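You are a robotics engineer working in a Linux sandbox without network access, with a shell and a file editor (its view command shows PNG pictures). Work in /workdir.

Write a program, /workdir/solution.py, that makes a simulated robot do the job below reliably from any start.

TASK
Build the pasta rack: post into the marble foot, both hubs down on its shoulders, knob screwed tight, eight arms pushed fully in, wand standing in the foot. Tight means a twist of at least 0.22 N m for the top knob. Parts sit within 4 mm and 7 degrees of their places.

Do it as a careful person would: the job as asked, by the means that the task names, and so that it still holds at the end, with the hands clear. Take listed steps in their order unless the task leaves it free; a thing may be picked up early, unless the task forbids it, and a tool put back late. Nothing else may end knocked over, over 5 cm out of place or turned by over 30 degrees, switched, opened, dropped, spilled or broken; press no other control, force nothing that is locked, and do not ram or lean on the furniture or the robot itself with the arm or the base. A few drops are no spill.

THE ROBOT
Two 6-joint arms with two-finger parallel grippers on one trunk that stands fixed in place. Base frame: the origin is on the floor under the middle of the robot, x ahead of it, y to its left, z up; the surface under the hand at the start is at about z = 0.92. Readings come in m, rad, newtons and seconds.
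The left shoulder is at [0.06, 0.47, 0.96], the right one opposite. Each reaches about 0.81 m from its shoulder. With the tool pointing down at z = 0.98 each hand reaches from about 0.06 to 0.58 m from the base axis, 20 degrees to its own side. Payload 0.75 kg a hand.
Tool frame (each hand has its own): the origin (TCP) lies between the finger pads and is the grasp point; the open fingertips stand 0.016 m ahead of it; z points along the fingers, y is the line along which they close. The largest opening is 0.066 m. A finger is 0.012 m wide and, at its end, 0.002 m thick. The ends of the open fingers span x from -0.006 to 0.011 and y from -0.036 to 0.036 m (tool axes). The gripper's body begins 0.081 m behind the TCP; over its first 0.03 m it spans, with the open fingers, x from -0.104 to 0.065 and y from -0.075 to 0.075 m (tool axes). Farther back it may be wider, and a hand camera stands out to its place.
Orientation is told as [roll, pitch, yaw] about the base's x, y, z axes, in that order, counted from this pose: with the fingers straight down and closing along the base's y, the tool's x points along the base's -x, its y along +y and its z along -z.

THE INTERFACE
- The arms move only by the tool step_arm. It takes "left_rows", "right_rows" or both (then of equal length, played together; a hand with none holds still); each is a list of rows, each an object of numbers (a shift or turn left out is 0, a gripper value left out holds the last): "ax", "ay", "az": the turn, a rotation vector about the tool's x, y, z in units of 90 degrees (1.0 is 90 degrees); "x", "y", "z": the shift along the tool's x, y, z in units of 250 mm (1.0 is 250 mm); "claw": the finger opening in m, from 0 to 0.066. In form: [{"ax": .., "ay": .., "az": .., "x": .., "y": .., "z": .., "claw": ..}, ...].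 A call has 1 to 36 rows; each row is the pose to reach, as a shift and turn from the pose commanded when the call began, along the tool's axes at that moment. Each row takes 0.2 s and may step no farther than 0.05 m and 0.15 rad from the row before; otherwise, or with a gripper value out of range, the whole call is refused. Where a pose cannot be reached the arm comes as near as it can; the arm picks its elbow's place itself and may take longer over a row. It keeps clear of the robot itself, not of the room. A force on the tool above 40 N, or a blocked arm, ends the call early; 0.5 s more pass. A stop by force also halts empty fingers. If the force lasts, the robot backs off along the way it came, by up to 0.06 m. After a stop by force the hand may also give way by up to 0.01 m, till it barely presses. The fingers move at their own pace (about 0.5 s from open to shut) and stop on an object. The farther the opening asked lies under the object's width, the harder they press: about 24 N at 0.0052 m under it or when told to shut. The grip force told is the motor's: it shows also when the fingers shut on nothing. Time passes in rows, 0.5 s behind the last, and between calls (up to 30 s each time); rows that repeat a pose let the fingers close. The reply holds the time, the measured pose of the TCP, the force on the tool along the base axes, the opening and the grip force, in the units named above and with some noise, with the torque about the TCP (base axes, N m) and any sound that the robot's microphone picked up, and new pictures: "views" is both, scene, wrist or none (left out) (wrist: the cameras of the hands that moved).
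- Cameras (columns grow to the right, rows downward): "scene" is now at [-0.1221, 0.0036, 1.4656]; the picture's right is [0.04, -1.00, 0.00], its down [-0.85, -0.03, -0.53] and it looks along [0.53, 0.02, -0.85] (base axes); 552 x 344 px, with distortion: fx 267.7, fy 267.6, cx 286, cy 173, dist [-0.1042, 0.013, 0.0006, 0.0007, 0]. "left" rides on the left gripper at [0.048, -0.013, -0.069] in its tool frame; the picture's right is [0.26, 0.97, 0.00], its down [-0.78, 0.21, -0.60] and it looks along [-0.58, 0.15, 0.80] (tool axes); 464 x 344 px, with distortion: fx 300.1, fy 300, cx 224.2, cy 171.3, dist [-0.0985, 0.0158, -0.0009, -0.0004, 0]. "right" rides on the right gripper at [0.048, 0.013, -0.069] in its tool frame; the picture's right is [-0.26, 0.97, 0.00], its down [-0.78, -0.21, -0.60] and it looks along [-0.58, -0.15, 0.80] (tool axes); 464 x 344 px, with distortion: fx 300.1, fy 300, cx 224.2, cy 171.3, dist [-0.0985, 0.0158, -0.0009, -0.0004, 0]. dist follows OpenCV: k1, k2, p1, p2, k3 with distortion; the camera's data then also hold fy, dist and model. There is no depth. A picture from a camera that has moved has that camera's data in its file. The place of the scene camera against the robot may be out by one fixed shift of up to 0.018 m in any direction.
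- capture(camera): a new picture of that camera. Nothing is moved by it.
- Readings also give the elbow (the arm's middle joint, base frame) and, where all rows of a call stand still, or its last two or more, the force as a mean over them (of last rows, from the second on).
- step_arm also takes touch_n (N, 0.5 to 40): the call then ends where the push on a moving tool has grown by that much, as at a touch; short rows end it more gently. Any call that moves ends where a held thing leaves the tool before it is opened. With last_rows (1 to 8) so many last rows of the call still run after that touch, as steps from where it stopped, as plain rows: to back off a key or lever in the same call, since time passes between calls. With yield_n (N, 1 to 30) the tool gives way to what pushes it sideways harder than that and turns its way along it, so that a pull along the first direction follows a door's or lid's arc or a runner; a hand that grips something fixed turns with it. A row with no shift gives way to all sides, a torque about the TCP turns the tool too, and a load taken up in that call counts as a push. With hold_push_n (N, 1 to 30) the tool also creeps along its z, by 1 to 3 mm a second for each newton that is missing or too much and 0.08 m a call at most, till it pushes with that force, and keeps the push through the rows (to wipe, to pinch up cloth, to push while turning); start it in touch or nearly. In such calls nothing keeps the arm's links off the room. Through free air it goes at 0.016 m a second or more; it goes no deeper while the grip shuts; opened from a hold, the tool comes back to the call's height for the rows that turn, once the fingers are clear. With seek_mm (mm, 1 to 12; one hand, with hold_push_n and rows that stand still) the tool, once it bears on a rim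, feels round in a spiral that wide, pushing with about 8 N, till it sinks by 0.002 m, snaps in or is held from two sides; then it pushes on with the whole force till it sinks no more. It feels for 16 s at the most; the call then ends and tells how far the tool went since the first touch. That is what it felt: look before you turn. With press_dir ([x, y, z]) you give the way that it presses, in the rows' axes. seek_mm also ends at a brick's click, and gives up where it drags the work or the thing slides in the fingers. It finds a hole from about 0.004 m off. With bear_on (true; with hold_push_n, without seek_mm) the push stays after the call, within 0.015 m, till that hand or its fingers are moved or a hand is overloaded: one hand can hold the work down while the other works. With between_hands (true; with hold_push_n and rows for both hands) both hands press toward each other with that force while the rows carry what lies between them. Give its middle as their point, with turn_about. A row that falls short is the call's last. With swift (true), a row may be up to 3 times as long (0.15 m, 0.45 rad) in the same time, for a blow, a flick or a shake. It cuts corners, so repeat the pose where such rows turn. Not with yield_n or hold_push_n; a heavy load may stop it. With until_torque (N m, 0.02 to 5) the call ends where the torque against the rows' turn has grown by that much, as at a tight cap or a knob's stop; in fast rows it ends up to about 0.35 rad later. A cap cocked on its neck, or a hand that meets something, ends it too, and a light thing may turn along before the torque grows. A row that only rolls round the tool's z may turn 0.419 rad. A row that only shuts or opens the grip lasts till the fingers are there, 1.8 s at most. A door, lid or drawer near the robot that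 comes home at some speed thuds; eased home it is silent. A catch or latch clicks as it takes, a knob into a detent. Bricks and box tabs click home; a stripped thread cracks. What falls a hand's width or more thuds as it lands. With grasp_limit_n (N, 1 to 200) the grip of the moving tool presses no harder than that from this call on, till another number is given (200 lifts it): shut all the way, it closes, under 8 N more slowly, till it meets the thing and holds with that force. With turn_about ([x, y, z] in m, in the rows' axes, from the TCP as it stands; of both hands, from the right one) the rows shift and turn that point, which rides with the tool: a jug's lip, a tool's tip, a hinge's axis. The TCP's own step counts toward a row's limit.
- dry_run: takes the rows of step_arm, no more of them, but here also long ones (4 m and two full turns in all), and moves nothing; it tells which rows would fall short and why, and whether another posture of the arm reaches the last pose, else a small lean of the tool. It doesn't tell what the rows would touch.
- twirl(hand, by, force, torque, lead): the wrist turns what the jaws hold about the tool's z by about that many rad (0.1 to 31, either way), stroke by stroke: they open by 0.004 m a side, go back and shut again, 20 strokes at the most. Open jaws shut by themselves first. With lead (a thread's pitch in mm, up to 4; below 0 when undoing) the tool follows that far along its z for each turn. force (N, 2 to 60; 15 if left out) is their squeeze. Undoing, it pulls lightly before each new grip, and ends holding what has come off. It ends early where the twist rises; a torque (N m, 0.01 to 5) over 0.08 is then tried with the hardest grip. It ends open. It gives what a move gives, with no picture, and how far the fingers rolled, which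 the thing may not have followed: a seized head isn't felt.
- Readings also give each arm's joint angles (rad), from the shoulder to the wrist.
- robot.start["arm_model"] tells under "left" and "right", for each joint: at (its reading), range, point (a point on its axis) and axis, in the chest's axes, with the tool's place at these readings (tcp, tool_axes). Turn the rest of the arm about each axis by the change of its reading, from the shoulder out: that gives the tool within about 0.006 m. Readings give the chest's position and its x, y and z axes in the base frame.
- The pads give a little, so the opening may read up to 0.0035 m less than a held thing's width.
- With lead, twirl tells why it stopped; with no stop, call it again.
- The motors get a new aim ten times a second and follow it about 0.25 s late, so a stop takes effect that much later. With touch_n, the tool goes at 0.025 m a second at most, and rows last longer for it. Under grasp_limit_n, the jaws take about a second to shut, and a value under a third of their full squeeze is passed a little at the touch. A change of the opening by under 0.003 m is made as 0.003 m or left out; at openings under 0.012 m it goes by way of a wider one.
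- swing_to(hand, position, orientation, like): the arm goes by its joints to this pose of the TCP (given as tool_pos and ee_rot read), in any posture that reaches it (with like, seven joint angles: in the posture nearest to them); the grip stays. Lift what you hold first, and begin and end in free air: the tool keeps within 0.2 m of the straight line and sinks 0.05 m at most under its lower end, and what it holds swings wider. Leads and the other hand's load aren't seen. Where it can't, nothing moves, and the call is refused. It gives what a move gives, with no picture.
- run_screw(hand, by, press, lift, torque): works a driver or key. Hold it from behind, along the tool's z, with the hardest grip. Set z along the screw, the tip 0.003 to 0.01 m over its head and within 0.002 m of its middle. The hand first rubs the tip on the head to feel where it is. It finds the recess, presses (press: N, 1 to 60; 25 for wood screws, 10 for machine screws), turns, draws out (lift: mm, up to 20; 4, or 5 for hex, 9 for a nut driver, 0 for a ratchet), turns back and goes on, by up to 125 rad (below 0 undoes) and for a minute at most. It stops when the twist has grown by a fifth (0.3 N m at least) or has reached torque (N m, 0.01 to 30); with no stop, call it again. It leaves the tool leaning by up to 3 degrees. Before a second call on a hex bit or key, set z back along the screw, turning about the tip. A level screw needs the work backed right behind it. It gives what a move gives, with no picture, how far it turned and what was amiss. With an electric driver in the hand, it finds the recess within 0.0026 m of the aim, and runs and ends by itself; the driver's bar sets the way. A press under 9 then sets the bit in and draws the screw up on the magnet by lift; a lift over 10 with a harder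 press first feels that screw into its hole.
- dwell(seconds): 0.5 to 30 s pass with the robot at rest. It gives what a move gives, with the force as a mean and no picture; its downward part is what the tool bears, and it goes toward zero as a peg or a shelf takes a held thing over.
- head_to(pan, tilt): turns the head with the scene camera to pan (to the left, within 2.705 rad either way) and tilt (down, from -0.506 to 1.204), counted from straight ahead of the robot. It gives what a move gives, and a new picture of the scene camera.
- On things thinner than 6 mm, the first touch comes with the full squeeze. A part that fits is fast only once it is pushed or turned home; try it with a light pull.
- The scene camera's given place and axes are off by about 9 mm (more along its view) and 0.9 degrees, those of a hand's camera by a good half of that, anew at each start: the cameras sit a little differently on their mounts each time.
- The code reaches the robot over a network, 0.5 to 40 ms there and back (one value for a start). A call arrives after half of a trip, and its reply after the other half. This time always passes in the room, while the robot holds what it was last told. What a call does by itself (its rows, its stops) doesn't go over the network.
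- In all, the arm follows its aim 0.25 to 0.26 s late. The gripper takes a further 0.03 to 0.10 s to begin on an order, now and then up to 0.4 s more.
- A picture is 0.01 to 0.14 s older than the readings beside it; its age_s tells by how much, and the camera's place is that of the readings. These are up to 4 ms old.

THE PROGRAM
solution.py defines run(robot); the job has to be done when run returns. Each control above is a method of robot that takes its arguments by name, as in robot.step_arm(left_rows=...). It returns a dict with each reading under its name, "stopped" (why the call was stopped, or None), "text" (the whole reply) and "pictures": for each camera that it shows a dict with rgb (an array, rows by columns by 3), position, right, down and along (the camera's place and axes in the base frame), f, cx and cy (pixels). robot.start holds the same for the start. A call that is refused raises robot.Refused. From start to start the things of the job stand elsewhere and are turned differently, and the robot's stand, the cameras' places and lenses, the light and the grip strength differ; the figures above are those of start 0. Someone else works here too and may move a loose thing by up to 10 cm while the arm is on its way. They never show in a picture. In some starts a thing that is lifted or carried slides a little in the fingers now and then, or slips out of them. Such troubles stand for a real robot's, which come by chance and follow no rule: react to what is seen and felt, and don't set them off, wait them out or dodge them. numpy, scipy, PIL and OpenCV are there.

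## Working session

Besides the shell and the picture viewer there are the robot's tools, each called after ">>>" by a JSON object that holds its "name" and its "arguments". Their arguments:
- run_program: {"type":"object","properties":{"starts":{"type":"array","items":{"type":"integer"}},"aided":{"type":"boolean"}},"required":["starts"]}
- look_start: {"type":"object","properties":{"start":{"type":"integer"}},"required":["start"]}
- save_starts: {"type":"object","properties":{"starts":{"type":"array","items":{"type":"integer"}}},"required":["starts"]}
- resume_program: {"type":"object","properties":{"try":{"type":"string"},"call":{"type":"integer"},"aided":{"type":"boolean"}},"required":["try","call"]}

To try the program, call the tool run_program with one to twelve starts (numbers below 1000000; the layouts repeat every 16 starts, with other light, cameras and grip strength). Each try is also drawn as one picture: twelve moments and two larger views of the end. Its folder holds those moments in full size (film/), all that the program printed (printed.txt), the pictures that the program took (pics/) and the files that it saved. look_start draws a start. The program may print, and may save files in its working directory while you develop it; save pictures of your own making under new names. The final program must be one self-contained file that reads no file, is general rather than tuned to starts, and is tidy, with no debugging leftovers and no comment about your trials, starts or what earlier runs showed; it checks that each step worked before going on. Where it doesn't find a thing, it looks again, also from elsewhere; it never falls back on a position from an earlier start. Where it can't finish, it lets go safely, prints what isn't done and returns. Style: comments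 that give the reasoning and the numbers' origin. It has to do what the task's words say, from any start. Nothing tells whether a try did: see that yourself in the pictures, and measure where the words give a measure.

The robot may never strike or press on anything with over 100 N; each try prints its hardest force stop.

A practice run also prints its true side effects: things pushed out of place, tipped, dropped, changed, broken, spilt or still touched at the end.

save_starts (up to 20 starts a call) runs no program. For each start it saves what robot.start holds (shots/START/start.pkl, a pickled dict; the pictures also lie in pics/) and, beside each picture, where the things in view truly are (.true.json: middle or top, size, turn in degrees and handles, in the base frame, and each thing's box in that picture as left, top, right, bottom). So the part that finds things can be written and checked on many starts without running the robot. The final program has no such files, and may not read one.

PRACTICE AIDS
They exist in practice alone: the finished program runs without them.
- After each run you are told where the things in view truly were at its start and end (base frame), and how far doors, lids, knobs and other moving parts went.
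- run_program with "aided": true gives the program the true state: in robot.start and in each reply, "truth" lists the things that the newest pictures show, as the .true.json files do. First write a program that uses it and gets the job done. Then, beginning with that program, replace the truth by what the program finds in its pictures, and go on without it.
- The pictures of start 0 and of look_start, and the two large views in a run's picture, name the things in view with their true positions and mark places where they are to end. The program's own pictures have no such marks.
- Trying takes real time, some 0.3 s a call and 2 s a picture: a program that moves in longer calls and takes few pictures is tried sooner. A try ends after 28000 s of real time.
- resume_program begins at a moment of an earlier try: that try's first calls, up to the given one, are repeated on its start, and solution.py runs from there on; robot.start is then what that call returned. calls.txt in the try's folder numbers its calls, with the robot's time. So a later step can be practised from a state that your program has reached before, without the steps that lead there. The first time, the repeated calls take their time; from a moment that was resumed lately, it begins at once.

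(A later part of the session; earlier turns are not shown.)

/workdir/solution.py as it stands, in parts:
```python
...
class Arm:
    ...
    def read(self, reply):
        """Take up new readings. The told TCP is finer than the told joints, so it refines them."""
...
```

```bash
cd /workdir && diff -r src tmp/src_029 && echo same && cat build.py && python3 build.py final && wc solution.py && python3 -c "import ast;ast.parse(open('solution.py').read());print('ok')" && (python3 -m pyflakes solution.py 2>/dev/null || true) && grep -n -i -E "open\(|truth|pickle|trace|start [0-9]|trial|debug|TODO" solution.py
```

```text
same
"""python3 build.py [dev_main]  -> solution.py (dev: imports the library, runs tmp/<dev_main>.py)"""
import sys,glob
src='\n\n'.join(open(f).read().rstrip('\n')+'\n' for f in sorted(glob.glob('/workdir/src/*.py')))
open('/workdir/tmp/lib.py','w').write(src)
if len(sys.argv)>1:
    if sys.argv[1]=='final': open('/workdir/solution.py','w').write(src)
    else: open('/workdir/solution.py','w').write(src+'\n\n'+open('/workdir/tmp/dev.py').read()+'\n\n'+open(f'/workdir/tmp/{sys.argv[1]}.py').read())
  2435  15930 128072 solution.py
ok
1095:        return np.sqrt(np.trace(rows @ self.belief.cov @ rows.T))
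1114:        return np.sqrt(np.trace(rows @ cov @ rows.T - learnt))
2168:    def todo(self):
2186:            step, part = len(self.todo()), None
2195:                part, seat = self.todo()[0]
2234:        hands.headroom = 0.042 if len(self.todo()) > 1 else 0.0
2428:        for part, _ in self.todo():
```

```bash
cd /workdir && sed -n 1,120p solution.py
```

```text
from collections import Counter, namedtuple
from functools import lru_cache
from itertools import product

import cv2
import numpy as np
from scipy.linalg import block_diag
from scipy.spatial.transform import Rotation

MM = 0.001
DEG = np.pi / 180
UP = np.array([0.0, 0.0, 1.0])
TABLE = 0.92


# ---------------------------------------------------------------------------------------------
# Poses: 4 x 4 matrices. A "twist" is [shift, rotation vector] in the pose's own axes.
# ---------------------------------------------------------------------------------------------

def turn(axis, angle):
    """The pose (or a stack of them) that is turned about the x, y or z axis."""
    angle = np.asarray(angle, float)
    i, j = {'x': (1, 2), 'y': (2, 0), 'z': (0, 1)}[axis]
    T = np.tile(np.eye(4), angle.shape + (1, 1))
    T[..., i, i] = T[..., j, j] = np.cos(angle)
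    T[..., j, i] = np.sin(angle)
    T[..., i, j] = -T[..., j, i]
    return T


def spins(count):
    return turn('z', np.arange(count) * 2 * np.pi / count)


def pose(position=(0, 0, 0), rotation=None):
    position = np.asarray(position, float)
    T = np.tile(np.eye(4), position.shape[:-1] + (1, 1))
    T[..., :3, 3] = position
    if rotation is not None:
        T[..., :3, :3] = rotation
    return T


def rot_exp(vector):
    return Rotation.from_rotvec(vector).as_matrix()


def rot_log(matrix):
    return Rotation.from_matrix(matrix).as_rotvec()


def inverse(T):
    back = np.swapaxes(T[..., :3, :3], -1, -2)
    return pose(-(back @ T[..., :3, 3:])[..., 0], back)


def carry(T, points):
    return np.asarray(points, float) @ T[:3, :3].T + T[:3, 3]


def shifted(T, shift):
    """T moved by a shift that is given in the outer frame."""
    return pose(T[..., :3, 3] + shift, T[..., :3, :3])


def twisted(T, twist):
    return T @ pose(twist[..., :3], rot_exp(twist[..., 3:]))


def twist_between(A, B):
    D = inverse(A) @ B
    return np.concatenate([D[..., :3, 3], rot_log(D[..., :3, :3])], -1)


def adjoint(T):
    """Takes a small twist in T's axes to the outer frame, told about that frame's origin."""
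    R, A = T[:3, :3], np.zeros((6, 6))
    A[:3, :3] = A[3:, 3:] = R
    A[:3, 3:] = np.cross(T[:3, 3], R.T).T
    return A


def axes_along(z, x):
    """The rotation whose z axis is z and whose x axis comes nearest to x."""
    z = unit(z)
    y = unit(np.cross(z, x))
    return np.stack([np.cross(y, z), y, np.broadcast_to(z, y.shape)], -1)


def spread(shift, angle):
    """Six standard deviations of a twist, from mm and degrees."""
    return np.r_[np.broadcast_to(shift, 3) * MM, np.broadcast_to(angle, 3) * DEG]


def norm(v):
    return np.linalg.norm(v, axis=-1)


def unit(v):
    v = np.asarray(v, float)
    return v / np.maximum(norm(v), 1e-12)[..., None]


def wrap(angle, period=2 * np.pi):
    return (angle + period / 2) % period - period / 2


def heading(v):
    return np.arctan2(v[..., 1], v[..., 0])


# ---------------------------------------------------------------------------------------------
# Shapes. All sizes are in mm here and were measured in close pictures of the parts.
# ---------------------------------------------------------------------------------------------

class Shape:
    """Edges for the cameras to look for, and boxes for what it hides or may bump into."""

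    def __init__(self, girth=1000):
        self.girth = girth * MM          # its smallest width, by which a camera tells its distance
```

>>> {"name": "run_program", "arguments": {"starts": [86,87,88,89,90,91,92,93,94,95,96,97], "aided": false}}

```text
start 86: the program ran to its end; ended at 2467 s after 1404 calls; force stops 0; side effects: none; picture: runs/030_start86/film.png
truly, at the start (base frame, m): marble foot middle [0.42, 0.0, 0.937], turned 86.0 degrees; rack post middle [0.3, 0.23, 0.933], turned 91.0 degrees; pale hub middle [0.432, 0.473, 0.935], turned 110.0 degrees; dark hub middle [0.394, 0.289, 0.935], turned -40.0 degrees; rack arm middle [0.392, -0.179, 0.941], turned 1.0 degrees; rack arm middle [0.393, -0.212, 0.941], turned 1.0 degrees; rack arm middle [0.394, -0.245, 0.941], turned 1.0 degrees; rack arm middle [0.395, -0.278, 0.941], turned 1.0 degrees; rack arm middle [0.395, -0.311, 0.941], turned 1.0 degrees; rack arm middle [0.396, -0.344, 0.941], turned 1.0 degrees; rack arm middle [0.397, -0.377, 0.941], turned 1.0 degrees; rack arm middle [0.397, -0.41, 0.941], turned 1.0 degrees; red wand middle [0.391, -0.443, 0.941], turned -89.0 degrees; top knob middle [0.459, 0.386, 0.939], turned 163.0 degrees; notched rest middle [0.395, -0.312, 0.93], turned -89.0 degrees; water jug middle [0.62, -0.32, 1.0], turned -90.0 degrees
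truly, at the end (base frame, m): marble foot middle [0.42, 0.0, 0.937], turned 86.0 degrees; rack post middle [0.42, 0.001, 1.091], turned 86.0 degrees; pale hub middle [0.42, 0.001, 1.162], turned 86.0 degrees; dark hub middle [0.42, 0.001, 1.227], turned -50.0 degrees; rack arm middle [0.483, 0.053, 1.223], turned -140.0 degrees; rack arm middle [0.426, 0.083, 1.159], turned -94.0 degrees; rack arm middle [0.366, 0.063, 1.223], turned 130.0 degrees; rack arm middle [0.473, -0.062, 1.223], turned -49.0 degrees; rack arm middle [0.337, 0.008, 1.159], turned -4.0 degrees; rack arm middle [0.413, -0.082, 1.158], turned -95.0 degrees; rack arm middle [0.357, -0.054, 1.223], turned 41.0 degrees; red wand middle [0.475, 0.048, 1.008], turned 25.0 degrees; top knob middle [0.42, 0.001, 1.261], turned 52.0 degrees; notched rest middle [0.395, -0.31, 0.93], turned -89.0 degrees; tumbler middle [0.58, -0.46, 0.968], turned 176.0 degrees; cup middle [0.584, -0.59, 0.957], turned 180.0 degrees
truly, parts that move: kitchen scale tare button slides from 0 (shut) to 2 (open) mm: -0 at the start, -0 to -0 on the way, -0 at the end; peninsula top drawer slides from 0 (shut) to 395 (open) mm: 0 at the start, 0 to 0 on the way, 0 at the end; peninsula second drawer slides from 0 (shut) to 395 (open) mm: 0 at the start, 0 to 0 on the way, 0 at the end
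Setback: the knob has turned in the fingers.
The knob held against 0.42 N m.
Setback: the rod 2 is not where it was.

start 87: the program ran to its end; ended at 2576 s after 1447 calls; force stops 0; side effects: none; picture: runs/030_start87/film.png
truly, at the start (base frame, m): marble foot middle [0.366, -0.008, 0.937], turned 102.0 degrees; rack post middle [0.297, 0.309, 0.933], turned 88.0 degrees; pale hub middle [0.387, 0.202, 0.935], turned -54.0 degrees; dark hub middle [0.491, 0.185, 0.935], turned -177.0 degrees; rack arm middle [0.386, -0.183, 0.941], turned -10.0 degrees; rack arm middle [0.381, -0.216, 0.941], turned -10.0 degrees; rack arm middle [0.375, -0.249, 0.941], turned -10.0 degrees; rack arm middle [0.37, -0.281, 0.941], turned -10.0 degrees; rack arm middle [0.364, -0.314, 0.941], turned -10.0 degrees; rack arm middle [0.359, -0.346, 0.941], turned -10.0 degrees; rack arm middle [0.353, -0.379, 0.941], turned -10.0 degrees; rack arm middle [0.348, -0.411, 0.941], turned -10.0 degrees; red wand middle [0.335, -0.442, 0.941], turned -100.0 degrees; top knob middle [0.494, 0.308, 0.939], turned -174.0 degrees; notched rest middle [0.364, -0.315, 0.93], turned -100.0 degrees; water jug middle [0.62, -0.32, 1.0], turned -90.0 degrees
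truly, at the end (base frame, m): marble foot middle [0.366, -0.008, 0.937], turned 102.0 degrees; rack post middle [0.366, -0.008, 1.091], turned 103.0 degrees; pale hub middle [0.366, -0.008, 1.162], turned -166.0 degrees; dark hub middle [0.366, -0.008, 1.227], turned -32.0 degrees; rack arm middle [0.411, 0.061, 1.224], turned -123.0 degrees; rack arm middle [0.447, 0.012, 1.158], turned 13.0 degrees; rack arm middle [0.346, 0.072, 1.159], turned -76.0 degrees; rack arm middle [0.437, -0.052, 1.224], turned -32.0 degrees; rack arm middle [0.296, 0.036, 1.223], turned -32.0 degrees; rack arm middle [0.385, -0.089, 1.158], turned 103.0 degrees; rack arm middle [0.286, -0.027, 1.159], turned -167.0 degrees; rack arm middle [0.321, -0.078, 1.223], turned 57.0 degrees; red wand middle [0.407, 0.054, 1.008], turned -50.0 degrees; top knob middle [0.366, -0.008, 1.261], turned 174.0 degrees; notched rest middle [0.364, -0.314, 0.93], turned -100.0 degrees; tumbler middle [0.58, -0.46, 0.968], turned 176.0 degrees
truly, parts that move: kitchen scale tare button slides from 0 (shut) to 2 (open) mm: -0 at the start, -0 to -0 on the way, -0 at the end; peninsula top drawer slides from 0 (shut) to 395 (open) mm: 0 at the start, 0 to 0 on the way, 0 at the end
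The knob held against 0.30 N m.

start 88: the program ran to its end; ended at 2433 s after 1352 calls; force stops 0; side effects: none; picture: runs/030_start88/film.png
truly, at the start (base frame, m): marble foot middle [0.403, 0.011, 0.937], turned -69.0 degrees; rack post middle [0.302, 0.287, 0.933], turned 91.0 degrees; pale hub middle [0.432, 0.311, 0.935], turned -174.0 degrees; dark hub middle [0.385, 0.193, 0.935], turned -180.0 degrees; rack arm middle [0.444, -0.143, 0.941], turned -2.0 degrees; rack arm middle [0.443, -0.176, 0.941], turned -2.0 degrees; rack arm middle [0.441, -0.209, 0.941], turned -2.0 degrees; rack arm middle [0.44, -0.242, 0.941], turned -2.0 degrees; rack arm middle [0.439, -0.275, 0.941], turned -2.0 degrees; rack arm middle [0.437, -0.308, 0.941], turned -2.0 degrees; rack arm middle [0.436, -0.341, 0.941], turned -2.0 degrees; rack arm middle [0.435, -0.374, 0.941], turned -2.0 degrees; red wand middle [0.426, -0.406, 0.941], turned -92.0 degrees; top knob middle [0.434, 0.397, 0.939], turned -131.0 degrees; notched rest middle [0.439, -0.276, 0.93], turned -92.0 degrees; water jug middle [0.62, -0.32, 1.0], turned -90.0 degrees
truly, at the end (base frame, m): marble foot middle [0.403, 0.011, 0.937], turned -69.0 degrees; rack post middle [0.403, 0.011, 1.091], turned 111.0 degrees; pale hub middle [0.403, 0.011, 1.162], turned 112.0 degrees; dark hub middle [0.403, 0.011, 1.227], turned -24.0 degrees; rack arm middle [0.437, 0.087, 1.223], turned 66.0 degrees; rack arm middle [0.371, 0.087, 1.159], turned 114.0 degrees; rack arm middle [0.478, -0.024, 1.225], turned -25.0 degrees; rack arm middle [0.328, 0.045, 1.224], turned -24.0 degrees; rack arm middle [0.434, -0.066, 1.159], turned 112.0 degrees; rack arm middle [0.327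, -0.02, 1.159], turned 22.0 degrees; rack arm middle [0.369, -0.064, 1.224], turned 65.0 degrees; red wand middle [0.373, -0.054, 1.009], turned -39.0 degrees; top knob middle [0.403, 0.011, 1.261], turned 128.0 degrees; notched rest middle [0.439, -0.275, 0.93], turned -92.0 degrees; teapot lid middle [0.156, -0.83, 1.049], turned 180.0 degrees; tumbler middle [0.58, -0.46, 0.968], turned 176.0 degrees
truly, parts that move: kitchen scale tare button slides from 0 (shut) to 2 (open) mm: -0 at the start, -0 to -0 on the way, -0 at the end; peninsula top drawer slides from 0 (shut) to 395 (open) mm: 0 at the start, 0 to 0 on the way, 0 at the end
The knob held against 0.34 N m.

start 89: the program ran to its end; ended at 2443 s after 1413 calls; force stops 0; side effects: none; picture: runs/030_start89/film.png
truly, at the start (base frame, m): marble foot middle [0.415, -0.002, 0.937], turned -157.0 degrees; rack post middle [0.296, 0.293, 0.933], turned 94.0 degrees; pale hub middle [0.471, 0.302, 0.935], turned 33.0 degrees; dark hub middle [0.39, 0.179, 0.935], turned 103.0 degrees; rack arm middle [0.363, -0.167, 0.941], turned -3.0 degrees; rack arm middle [0.361, -0.2, 0.941], turned -3.0 degrees; rack arm middle [0.359, -0.233, 0.941], turned -3.0 degrees; rack arm middle [0.358, -0.266, 0.941], turned -3.0 degrees; rack arm middle [0.356, -0.299, 0.941], turned -3.0 degrees; rack arm middle [0.354, -0.332, 0.941], turned -3.0 degrees; rack arm middle [0.352, -0.364, 0.941], turned -3.0 degrees; rack arm middle [0.35, -0.397, 0.941], turned -3.0 degrees; red wand middle [0.341, -0.43, 0.941], turned -93.0 degrees; top knob middle [0.401, 0.41, 0.939], turned 114.0 degrees; notched rest middle [0.356, -0.3, 0.93], turned -93.0 degrees; water jug middle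 [0.62, -0.32, 1.0], turned -90.0 degrees
truly, at the end (base frame, m): marble foot middle [0.415, -0.002, 0.937], turned -157.0 degrees; rack post middle [0.415, -0.002, 1.091], turned 113.0 degrees; pale hub middle [0.415, -0.003, 1.162], turned -159.0 degrees; dark hub middle [0.415, -0.003, 1.227], turned 158.0 degrees; rack arm middle [0.445, 0.075, 1.225], turned -111.0 degrees; rack arm middle [0.492, 0.027, 1.159], turned -159.0 degrees; rack arm middle [0.384, 0.074, 1.159], turned 112.0 degrees; rack arm middle [0.492, -0.033, 1.223], turned -22.0 degrees; rack arm middle [0.338, 0.029, 1.223], turned -22.0 degrees; rack arm middle [0.444, -0.08, 1.159], turned 111.0 degrees; rack arm middle [0.338, -0.033, 1.158], turned -159.0 degrees; rack arm middle [0.383, -0.079, 1.224], turned 67.0 degrees; red wand middle [0.347, 0.026, 1.008], turned -105.0 degrees; top knob middle [0.415, -0.002, 1.261], turned -13.0 degrees; notched rest middle [0.356, -0.297, 0.93], turned -93.0 degrees; teapot lid middle [0.156, -0.83, 1.049], turned 180.0 degrees
truly, parts that move: kitchen scale tare button slides from 0 (shut) to 2 (open) mm: -0 at the start, -0 to -0 on the way, -0 at the end; peninsula top drawer slides from 0 (shut) to 395 (open) mm: 0 at the start, 0 to 0 on the way, 0 at the end
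The knob held against 0.39 N m.

start 90: the program ran to its end; ended at 2307 s after 1303 calls; force stops 0; side effects: none; picture: runs/030_start90/film.png
truly, at the start (base frame, m): marble foot middle [0.434, -0.027, 0.937], turned 2.0 degrees; rack post middle [0.312, 0.305, 0.933], turned 96.0 degrees; pale hub middle [0.44, 0.281, 0.935], turned 150.0 degrees; dark hub middle [0.422, 0.17, 0.935], turned 117.0 degrees; rack arm middle [0.439, -0.198, 0.941], turned -13.0 degrees; rack arm middle [0.432, -0.23, 0.941], turned -13.0 degrees; rack arm middle [0.424, -0.262, 0.941], turned -13.0 degrees; rack arm middle [0.417, -0.294, 0.941], turned -13.0 degrees; rack arm middle [0.409, -0.326, 0.941], turned -13.0 degrees; rack arm middle [0.402, -0.358, 0.941], turned -13.0 degrees; rack arm middle [0.394, -0.391, 0.941], turned -13.0 degrees; rack arm middle [0.387, -0.423, 0.941], turned -13.0 degrees; red wand middle [0.372, -0.453, 0.941], turned -103.0 degrees; top knob middle [0.496, 0.42, 0.939], turned 4.0 degrees; notched rest middle [0.409, -0.327, 0.93], turned -103.0 degrees; water jug middle [0.62, -0.32, 1.0], turned -90.0 degrees
truly, at the end (base frame, m): marble foot middle [0.434, -0.027, 0.937], turned 2.0 degrees; rack post middle [0.434, -0.026, 1.091], turned 92.0 degrees; pale hub middle [0.434, -0.026, 1.162], turned 92.0 degrees; dark hub middle [0.434, -0.026, 1.227], turned 47.0 degrees; rack arm middle [0.491, 0.033, 1.224], turned -134.0 degrees; rack arm middle [0.431, 0.057, 1.159], turned 92.0 degrees; rack arm middle [0.494, -0.084, 1.224], turned -43.0 degrees; rack arm middle [0.372, 0.029, 1.224], turned -42.0 degrees; rack arm middle [0.438, -0.109, 1.158], turned -87.0 degrees; rack arm middle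 [0.351, -0.03, 1.159], turned -178.0 degrees; rack arm middle [0.378, -0.087, 1.223], turned 48.0 degrees; red wand middle [0.488, -0.076, 1.008], turned -81.0 degrees; top knob middle [0.434, -0.026, 1.261], turned -132.0 degrees; notched rest middle [0.409, -0.327, 0.93], turned -103.0 degrees; tumbler middle [0.58, -0.46, 0.968], turned 176.0 degrees; cup middle [0.584, -0.59, 0.957], turned 180.0 degrees
truly, parts that move: nutcracker lever turns from -4 (shut) to 100 (open) degrees: 100 at the start, 100 to 100 on the way, 100 at the end; kitchen scale tare button slides from 0 (shut) to 2 (open) mm: -0 at the start, -0 to -0 on the way, -0 at the end; peninsula top drawer slides from 0 (shut) to 395 (open) mm: 0 at the start, 0 to 0 on the way, 0 at the end
The knob held against 0.48 N m.

start 91: the program ran to its end; ended at 2558 s after 1426 calls; force stops 0; side effects: none; picture: runs/030_start91/film.png
truly, at the start (base frame, m): marble foot middle [0.417, 0.018, 0.937], turned -106.0 degrees; rack post middle [0.284, 0.304, 0.933], turned 90.0 degrees; pale hub middle [0.451, 0.511, 0.935], turned -52.0 degrees; dark hub middle [0.456, 0.208, 0.935], turned 13.0 degrees; rack arm middle [0.375, -0.126, 0.941], turned 7.0 degrees; rack arm middle [0.379, -0.159, 0.941], turned 7.0 degrees; rack arm middle [0.383, -0.191, 0.941], turned 7.0 degrees; rack arm middle [0.388, -0.224, 0.941], turned 7.0 degrees; rack arm middle [0.392, -0.257, 0.941], turned 7.0 degrees; rack arm middle [0.396, -0.289, 0.941], turned 7.0 degrees; rack arm middle [0.4, -0.322, 0.941], turned 7.0 degrees; rack arm middle [0.404, -0.355, 0.941], turned 7.0 degrees; red wand middle [0.401, -0.389, 0.941], turned -83.0 degrees; top knob middle [0.368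, 0.299, 0.939], turned 79.0 degrees; notched rest middle [0.392, -0.258, 0.93], turned -83.0 degrees; water jug middle [0.62, -0.32, 1.0], turned -90.0 degrees
truly, at the end (base frame, m): marble foot middle [0.417, 0.018, 0.937], turned -106.0 degrees; rack post middle [0.417, 0.018, 1.091], turned 162.0 degrees; pale hub middle [0.417, 0.018, 1.162], turned 160.0 degrees; dark hub middle [0.417, 0.018, 1.227], turned -63.0 degrees; rack arm middle [0.492, 0.055, 1.223], turned 26.0 degrees; rack arm middle [0.446, 0.096, 1.158], turned 70.0 degrees; rack arm middle [0.496, -0.01, 1.158], turned -19.0 degrees; rack arm middle [0.379, 0.092, 1.223], turned 117.0 degrees; rack arm middle [0.454, -0.055, 1.224], turned -63.0 degrees; rack arm middle [0.339, 0.045, 1.159], turned -19.0 degrees; rack arm middle [0.389, -0.061, 1.158], turned 70.0 degrees; rack arm middle [0.343, -0.02, 1.223], turned 28.0 degrees; red wand middle [0.352, -0.016, 1.008], turned -99.0 degrees; top knob middle [0.417, 0.018, 1.261], turned -10.0 degrees; notched rest middle [0.392, -0.258, 0.93], turned -83.0 degrees; teapot lid middle [0.156, -0.83, 1.049], turned -180.0 degrees
truly, parts that move: kitchen scale tare button slides from 0 (shut) to 2 (open) mm: -0 at the start, -0 to -0 on the way, -0 at the end; peninsula top drawer slides from 0 (shut) to 395 (open) mm: 0 at the start, 0 to 0 on the way, 0 at the end
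Setback: the pale hub has moved.
Setback: the pale hub has been moved.
The knob held against 0.34 N m.

start 92: the program ran to its end; ended at 2699 s after 1477 calls; force stops 0; side effects: none; picture: runs/030_start92/film.png
truly, at the start (base frame, m): marble foot middle [0.463, -0.023, 0.937], turned 82.0 degrees; rack post middle [0.364, 0.267, 0.933], turned 83.0 degrees; pale hub middle [0.527, 0.442, 0.935], turned 54.0 degrees; dark hub middle [0.458, 0.308, 0.935], turned 95.0 degrees; rack arm middle [0.421, -0.219, 0.941], turned 2.0 degrees; rack arm middle [0.422, -0.252, 0.941], turned 2.0 degrees; rack arm middle [0.424, -0.285, 0.941], turned 2.0 degrees; rack arm middle [0.425, -0.318, 0.941], turned 2.0 degrees; rack arm middle [0.427, -0.351, 0.941], turned 2.0 degrees; rack arm middle [0.428, -0.384, 0.941], turned 2.0 degrees; rack arm middle [0.429, -0.417, 0.941], turned 2.0 degrees; rack arm middle [0.431, -0.45, 0.941], turned 2.0 degrees; red wand middle [0.425, -0.483, 0.941], turned -88.0 degrees; top knob middle [0.45, 0.133, 0.939], turned 82.0 degrees; notched rest middle [0.427, -0.352, 0.93], turned -88.0 degrees; orange half middle [0.65, -0.16, 0.951], turned -168.0 degrees
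truly, at the end (base frame, m): marble foot middle [0.463, -0.023, 0.937], turned 82.0 degrees; rack post middle [0.463, -0.023, 1.091], turned 82.0 degrees; pale hub middle [0.462, -0.023, 1.162], turned -9.0 degrees; dark hub middle [0.462, -0.024, 1.227], turned 37.0 degrees; rack arm middle [0.529, 0.025, 1.223], turned -144.0 degrees; rack arm middle [0.474, 0.058, 1.159], turned -98.0 degrees; rack arm middle [0.544, -0.035, 1.159], turned -7.0 degrees; rack arm middle [0.412, 0.042, 1.224], turned -52.0 degrees; rack arm middle [0.513, -0.089, 1.224], turned -52.0 degrees; rack arm middle [0.381, -0.01, 1.158], turned -10.0 degrees; rack arm middle [0.45, -0.105, 1.159], turned 82.0 degrees; rack arm middle [0.397, -0.074, 1.223], turned 37.0 degrees; red wand middle [0.521, 0.021, 1.008], turned 111.0 degrees; top knob middle [0.463, -0.023, 1.261], turned 58.0 degrees; notched rest middle [0.427, -0.35, 0.93], turned -88.0 degrees; tumbler middle [0.63, -0.51, 0.968], turned 176.0 degrees
truly, parts that move: kitchen scale tare button slides from 0 (shut) to 2 (open) mm: -0 at the start, -0 to -0 on the way, -0 at the end; peninsula top drawer slides from 0 (shut) to 395 (open) mm: 0 at the start, 0 to 0 on the way, 0 at the end
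The knob held against 0.61 N m.
Setback: no free way for the left arm.
Setback: the rod 8 has come out a little.
Setback: the rod 2 is not where it was.

start 93: the program ran to its end; ended at 2290 s after 1223 calls; force stops 0; side effects: none; picture: runs/030_start93/film.png
truly, at the start (base frame, m): marble foot middle [0.374, -0.008, 0.937], turned 50.0 degrees; rack post middle [0.31, 0.296, 0.933], turned 91.0 degrees; pale hub middle [0.472, 0.341, 0.935], turned -56.0 degrees; dark hub middle [0.472, 0.198, 0.935], turned 172.0 degrees; rack arm middle [0.337, -0.189, 0.941], turned 2.0 degrees; rack arm middle [0.338, -0.222, 0.941], turned 2.0 degrees; rack arm middle [0.339, -0.254, 0.941], turned 2.0 degrees; rack arm middle [0.34, -0.287, 0.941], turned 2.0 degrees; rack arm middle [0.341, -0.32, 0.941], turned 2.0 degrees; rack arm middle [0.342, -0.353, 0.941], turned 2.0 degrees; rack arm middle [0.343, -0.386, 0.941], turned 2.0 degrees; rack arm middle [0.345, -0.419, 0.941], turned 2.0 degrees; red wand middle [0.338, -0.453, 0.941], turned -88.0 degrees; top knob middle [0.619, 0.459, 0.939], turned -32.0 degrees; notched rest middle [0.341, -0.322, 0.93], turned -88.0 degrees; water jug middle [0.62, -0.32, 1.0], turned -90.0 degrees
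truly, at the end (base frame, m): marble foot middle [0.374, -0.008, 0.937], turned 50.0 degrees; rack post middle [0.374, -0.008, 1.091], turned 140.0 degrees; pale hub middle [0.374, -0.008, 1.162], turned -131.0 degrees; dark hub middle [0.374, -0.008, 1.227], turned 95.0 degrees; rack arm middle [0.428, 0.054, 1.159], turned -131.0 degrees; rack arm middle [0.457, -0.001, 1.224], turned -176.0 degrees; rack arm middle [0.367, 0.074, 1.224], turned -85.0 degrees; rack arm middle [0.436, -0.062, 1.159], turned -41.0 degrees; rack arm middle [0.311, 0.046, 1.16], turned 139.0 degrees; rack arm middle [0.382, -0.09, 1.224], turned 95.0 degrees; rack arm middle [0.292, -0.015, 1.225], turned 4.0 degrees; rack arm middle [0.319, -0.07, 1.159], turned -131.0 degrees; top knob middle [0.374, -0.008, 1.261], turned -140.0 degrees; notched rest middle [0.341, -0.319, 0.93], turned -88.0 degrees; teapot lid middle [0.156, -0.83, 1.049], turned -180.0 degrees; tumbler middle [0.58, -0.46, 0.968], turned 176.0 degrees
truly, parts that move: kitchen scale tare button slides from 0 (shut) to 2 (open) mm: -0 at the start, -0 to -0 on the way, -0 at the end; peninsula top drawer slides from 0 (shut) to 395 (open) mm: 0 at the start, 0 to 0 on the way, 0 at the end
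The knob held against 0.46 N m.

start 94: the program ran to its end; ended at 2953 s after 1600 calls; force stops 0; side effects: none; picture: runs/030_start94/film.png
truly, at the start (base frame, m): marble foot middle [0.409, -0.042, 0.937], turned -93.0 degrees; rack post middle [0.361, 0.233, 0.933], turned 98.0 degrees; pale hub middle [0.471, 0.086, 0.935], turned 93.0 degrees; dark hub middle [0.496, 0.426, 0.935], turned -22.0 degrees; rack arm middle [0.397, -0.217, 0.941], turned -5.0 degrees; rack arm middle [0.394, -0.25, 0.941], turned -5.0 degrees; rack arm middle [0.391, -0.283, 0.941], turned -5.0 degrees; rack arm middle [0.387, -0.316, 0.941], turned -5.0 degrees; rack arm middle [0.384, -0.349, 0.941], turned -5.0 degrees; rack arm middle [0.381, -0.381, 0.941], turned -5.0 degrees; rack arm middle [0.378, -0.414, 0.941], turned -5.0 degrees; rack arm middle [0.375, -0.447, 0.941], turned -5.0 degrees; red wand middle [0.364, -0.479, 0.941], turned -95.0 degrees; top knob middle [0.548, 0.174, 0.939], turned -87.0 degrees; notched rest middle [0.384, -0.35, 0.93], turned -95.0 degrees; orange half middle [0.65, -0.16, 0.951], turned -168.0 degrees
truly, at the end (base frame, m): marble foot middle [0.409, -0.042, 0.937], turned -93.0 degrees; rack post middle [0.409, -0.042, 1.091], turned 87.0 degrees; pale hub middle [0.409, -0.043, 1.162], turned 86.0 degrees; dark hub middle [0.41, -0.042, 1.227], turned -138.0 degrees; rack arm middle [0.471, 0.013, 1.224], turned -138.0 degrees; rack arm middle [0.415, 0.04, 1.159], turned 86.0 degrees; rack arm middle [0.492, -0.049, 1.159], turned 176.0 degrees; rack arm middle [0.355, 0.02, 1.224], turned 131.0 degrees; rack arm middle [0.466, -0.103, 1.224], turned -47.0 degrees; rack arm middle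 [0.325, -0.035, 1.158], turned -6.0 degrees; rack arm middle [0.404, -0.125, 1.159], turned -93.0 degrees; rack arm middle [0.348, -0.098, 1.223], turned 42.0 degrees; red wand middle [0.354, -0.091, 1.008], turned -64.0 degrees; top knob middle [0.409, -0.042, 1.261], turned -154.0 degrees; notched rest middle [0.384, -0.35, 0.93], turned -95.0 degrees; teapot lid middle [0.206, -0.88, 1.049], turned -180.0 degrees
truly, parts that move: kitchen scale tare button slides from 0 (shut) to 2 (open) mm: -0 at the start, -0 to -0 on the way, -0 at the end; peninsula top drawer slides from 0 (shut) to 395 (open) mm: 0 at the start, 0 to 0 on the way, 0 at the end
The knob held against 0.33 N m.
Setback: the rod 6 has come out a little.

start 95: the program ran to its end; ended at 2548 s after 1482 calls; force stops 0; side effects: none; picture: runs/030_start95/film.png
truly, at the start (base frame, m): marble foot middle [0.406, -0.002, 0.937], turned -101.0 degrees; rack post middle [0.34, 0.273, 0.933], turned 92.0 degrees; pale hub middle [0.488, 0.448, 0.935], turned -124.0 degrees; dark hub middle [0.419, 0.209, 0.935], turned 146.0 degrees; rack arm middle [0.436, -0.193, 0.941], turned -5.0 degrees; rack arm middle [0.433, -0.226, 0.941], turned -5.0 degrees; rack arm middle [0.431, -0.259, 0.941], turned -5.0 degrees; rack arm middle [0.428, -0.292, 0.941], turned -5.0 degrees; rack arm middle [0.425, -0.325, 0.941], turned -5.0 degrees; rack arm middle [0.422, -0.358, 0.941], turned -5.0 degrees; rack arm middle [0.419, -0.391, 0.941], turned -5.0 degrees; rack arm middle [0.417, -0.424, 0.941], turned -5.0 degrees; red wand middle [0.406, -0.456, 0.941], turned -95.0 degrees; top knob middle [0.284, 0.3, 0.939], turned 5.0 degrees; notched rest middle [0.425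, -0.326, 0.93], turned -95.0 degrees; water jug middle [0.62, -0.32, 1.0], turned -90.0 degrees
truly, at the end (base frame, m): marble foot middle [0.406, -0.002, 0.937], turned -101.0 degrees; rack post middle [0.406, -0.002, 1.091], turned 169.0 degrees; pale hub middle [0.406, -0.002, 1.162], turned -12.0 degrees; dark hub middle [0.406, -0.002, 1.227], turned 34.0 degrees; rack arm middle [0.475, 0.044, 1.224], turned -146.0 degrees; rack arm middle [0.422, 0.08, 1.159], turned 79.0 degrees; rack arm middle [0.487, -0.018, 1.159], turned 169.0 degrees; rack arm middle [0.36, 0.067, 1.224], turned -57.0 degrees; rack arm middle [0.45, -0.072, 1.224], turned -58.0 degrees; rack arm middle [0.325, 0.014, 1.158], turned -11.0 degrees; rack arm middle [0.388, -0.085, 1.158], turned 78.0 degrees; rack arm middle [0.336, -0.047, 1.224], turned 33.0 degrees; red wand middle [0.344, -0.044, 1.008], turned -48.0 degrees; top knob middle [0.406, -0.002, 1.261], turned -64.0 degrees; notched rest middle [0.425, -0.323, 0.93], turned -95.0 degrees; tumbler middle [0.58, -0.46, 0.968], turned 176.0 degrees
truly, parts that move: kitchen scale tare button slides from 0 (shut) to 2 (open) mm: -0 at the start, -0 to -0 on the way, -0 at the end; peninsula top drawer slides from 0 (shut) to 395 (open) mm: 0 at the start, 0 to 0 on the way, 0 at the end
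Setback: the right arm was stopped: out of reach.
The knob held against 0.33 N m.

start 96: the program ran to its end; ended at 2795 s after 1603 calls; force stops 0; side effects: none; picture: runs/030_start96/film.png
truly, at the start (base frame, m): marble foot middle [0.381, 0.0, 0.937], turned 16.0 degrees; rack post middle [0.311, 0.324, 0.933], turned 93.0 degrees; pale hub middle [0.433, 0.272, 0.935], turned 66.0 degrees; dark hub middle [0.415, 0.155, 0.935], turned -67.0 degrees; rack arm middle [0.354, -0.142, 0.941], turned 12.0 degrees; rack arm middle [0.36, -0.174, 0.941], turned 12.0 degrees; rack arm middle [0.367, -0.207, 0.941], turned 12.0 degrees; rack arm middle [0.373, -0.239, 0.941], turned 12.0 degrees; rack arm middle [0.38, -0.271, 0.941], turned 12.0 degrees; rack arm middle [0.387, -0.304, 0.941], turned 12.0 degrees; rack arm middle [0.393, -0.336, 0.941], turned 12.0 degrees; rack arm middle [0.4, -0.368, 0.941], turned 12.0 degrees; red wand middle [0.399, -0.402, 0.941], turned -78.0 degrees; top knob middle [0.378, 0.397, 0.939], turned 126.0 degrees; notched rest middle [0.38, -0.273, 0.93], turned -78.0 degrees; water jug middle [0.62, -0.32, 1.0], turned -90.0 degrees
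truly, at the end (base frame, m): marble foot middle [0.381, 0.0, 0.937], turned 16.0 degrees; rack post middle [0.381, 0.0, 1.091], turned 107.0 degrees; pale hub middle [0.381, 0.0, 1.162], turned 107.0 degrees; dark hub middle [0.381, 0.0, 1.227], turned -119.0 degrees; rack arm middle [0.422, 0.073, 1.223], turned 61.0 degrees; rack arm middle [0.46, 0.024, 1.159], turned -164.0 degrees; rack arm middle [0.357, 0.08, 1.159], turned 106.0 degrees; rack arm middle [0.454, -0.04, 1.224], turned -28.0 degrees; rack arm middle [0.309, 0.04, 1.224], turned -28.0 degrees; rack arm middle [0.404, -0.079, 1.159], turned 107.0 degrees; rack arm middle [0.301, -0.023, 1.159], turned -164.0 degrees; rack arm middle [0.34, -0.072, 1.224], turned 60.0 degrees; red wand middle [0.445, -0.035, 1.008], turned -22.0 degrees; top knob middle [0.381, 0.0, 1.261], turned 141.0 degrees; notched rest middle [0.38, -0.271, 0.93], turned -79.0 degrees; tumbler middle [0.58, -0.46, 0.968], turned 176.0 degrees
truly, parts that move: kitchen scale tare button slides from 0 (shut) to 2 (open) mm: -0 at the start, -0 to -0 on the way, -0 at the end; peninsula top drawer slides from 0 (shut) to 395 (open) mm: 0 at the start, 0 to 0 on the way, 0 at the end
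Setback: the post has been moved.
The knob held against 0.38 N m.
Setback: no free way for the left arm.
Setback: no free way for the left arm.

start 97: the program ran to its end; ended at 3406 s after 1870 calls; force stops 0; side effects: none; picture: runs/030_start97/film.png
truly, at the start (base frame, m): marble foot middle [0.426, -0.01, 0.937], turned 66.0 degrees; rack post middle [0.329, 0.286, 0.933], turned 88.0 degrees; pale hub middle [0.415, 0.229, 0.935], turned 22.0 degrees; dark hub middle [0.429, 0.347, 0.935], turned 53.0 degrees; rack arm middle [0.386, -0.184, 0.941], turned -2.0 degrees; rack arm middle [0.384, -0.217, 0.941], turned -2.0 degrees; rack arm middle [0.383, -0.25, 0.941], turned -2.0 degrees; rack arm middle [0.382, -0.283, 0.941], turned -2.0 degrees; rack arm middle [0.381, -0.316, 0.941], turned -2.0 degrees; rack arm middle [0.379, -0.349, 0.941], turned -2.0 degrees; rack arm middle [0.378, -0.382, 0.941], turned -2.0 degrees; rack arm middle [0.377, -0.415, 0.941], turned -2.0 degrees; red wand middle [0.368, -0.447, 0.941], turned -92.0 degrees; top knob middle [0.487, 0.132, 0.939], turned -75.0 degrees; notched rest middle [0.381, -0.317, 0.93], turned -92.0 degrees; water jug middle [0.62, -0.32, 1.0], turned -90.0 degrees
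truly, at the end (base frame, m): marble foot middle [0.426, -0.01, 0.937], turned 66.0 degrees; rack post middle [0.425, -0.01, 1.091], turned 156.0 degrees; pale hub middle [0.426, -0.01, 1.162], turned -114.0 degrees; dark hub middle [0.426, -0.01, 1.227], turned -70.0 degrees; rack arm middle [0.458, 0.067, 1.159], turned -113.0 degrees; rack arm middle [0.503, 0.021, 1.223], turned 23.0 degrees; rack arm middle [0.396, 0.068, 1.224], turned 110.0 degrees; rack arm middle [0.502, -0.042, 1.159], turned -22.0 degrees; rack arm middle [0.349, 0.023, 1.158], turned -23.0 degrees; rack arm middle [0.453, -0.088, 1.223], turned 109.0 degrees; rack arm middle [0.348, -0.039, 1.223], turned -159.0 degrees; rack arm middle [0.392, -0.085, 1.159], turned 66.0 degrees; red wand middle [0.494, 0.017, 1.008], turned 32.0 degrees; top knob middle [0.425, -0.01, 1.261], turned -125.0 degrees; notched rest middle [0.381, -0.316, 0.93], turned -93.0 degrees; tumbler middle [0.58, -0.46, 0.968], turned 176.0 degrees
truly, parts that move: kitchen scale tare button slides from 0 (shut) to 2 (open) mm: -0 at the start, -0 to -0 on the way, -0 at the end; peninsula top drawer slides from 0 (shut) to 395 (open) mm: 0 at the start, 0 to 0 on the way, 0 at the end
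The knob held against 0.38 N m.
Setback: the right arm was stopped: out of reach.
Setback: the rod 2 has come out a little.
Setback: the rod 2 has come out a little.
```

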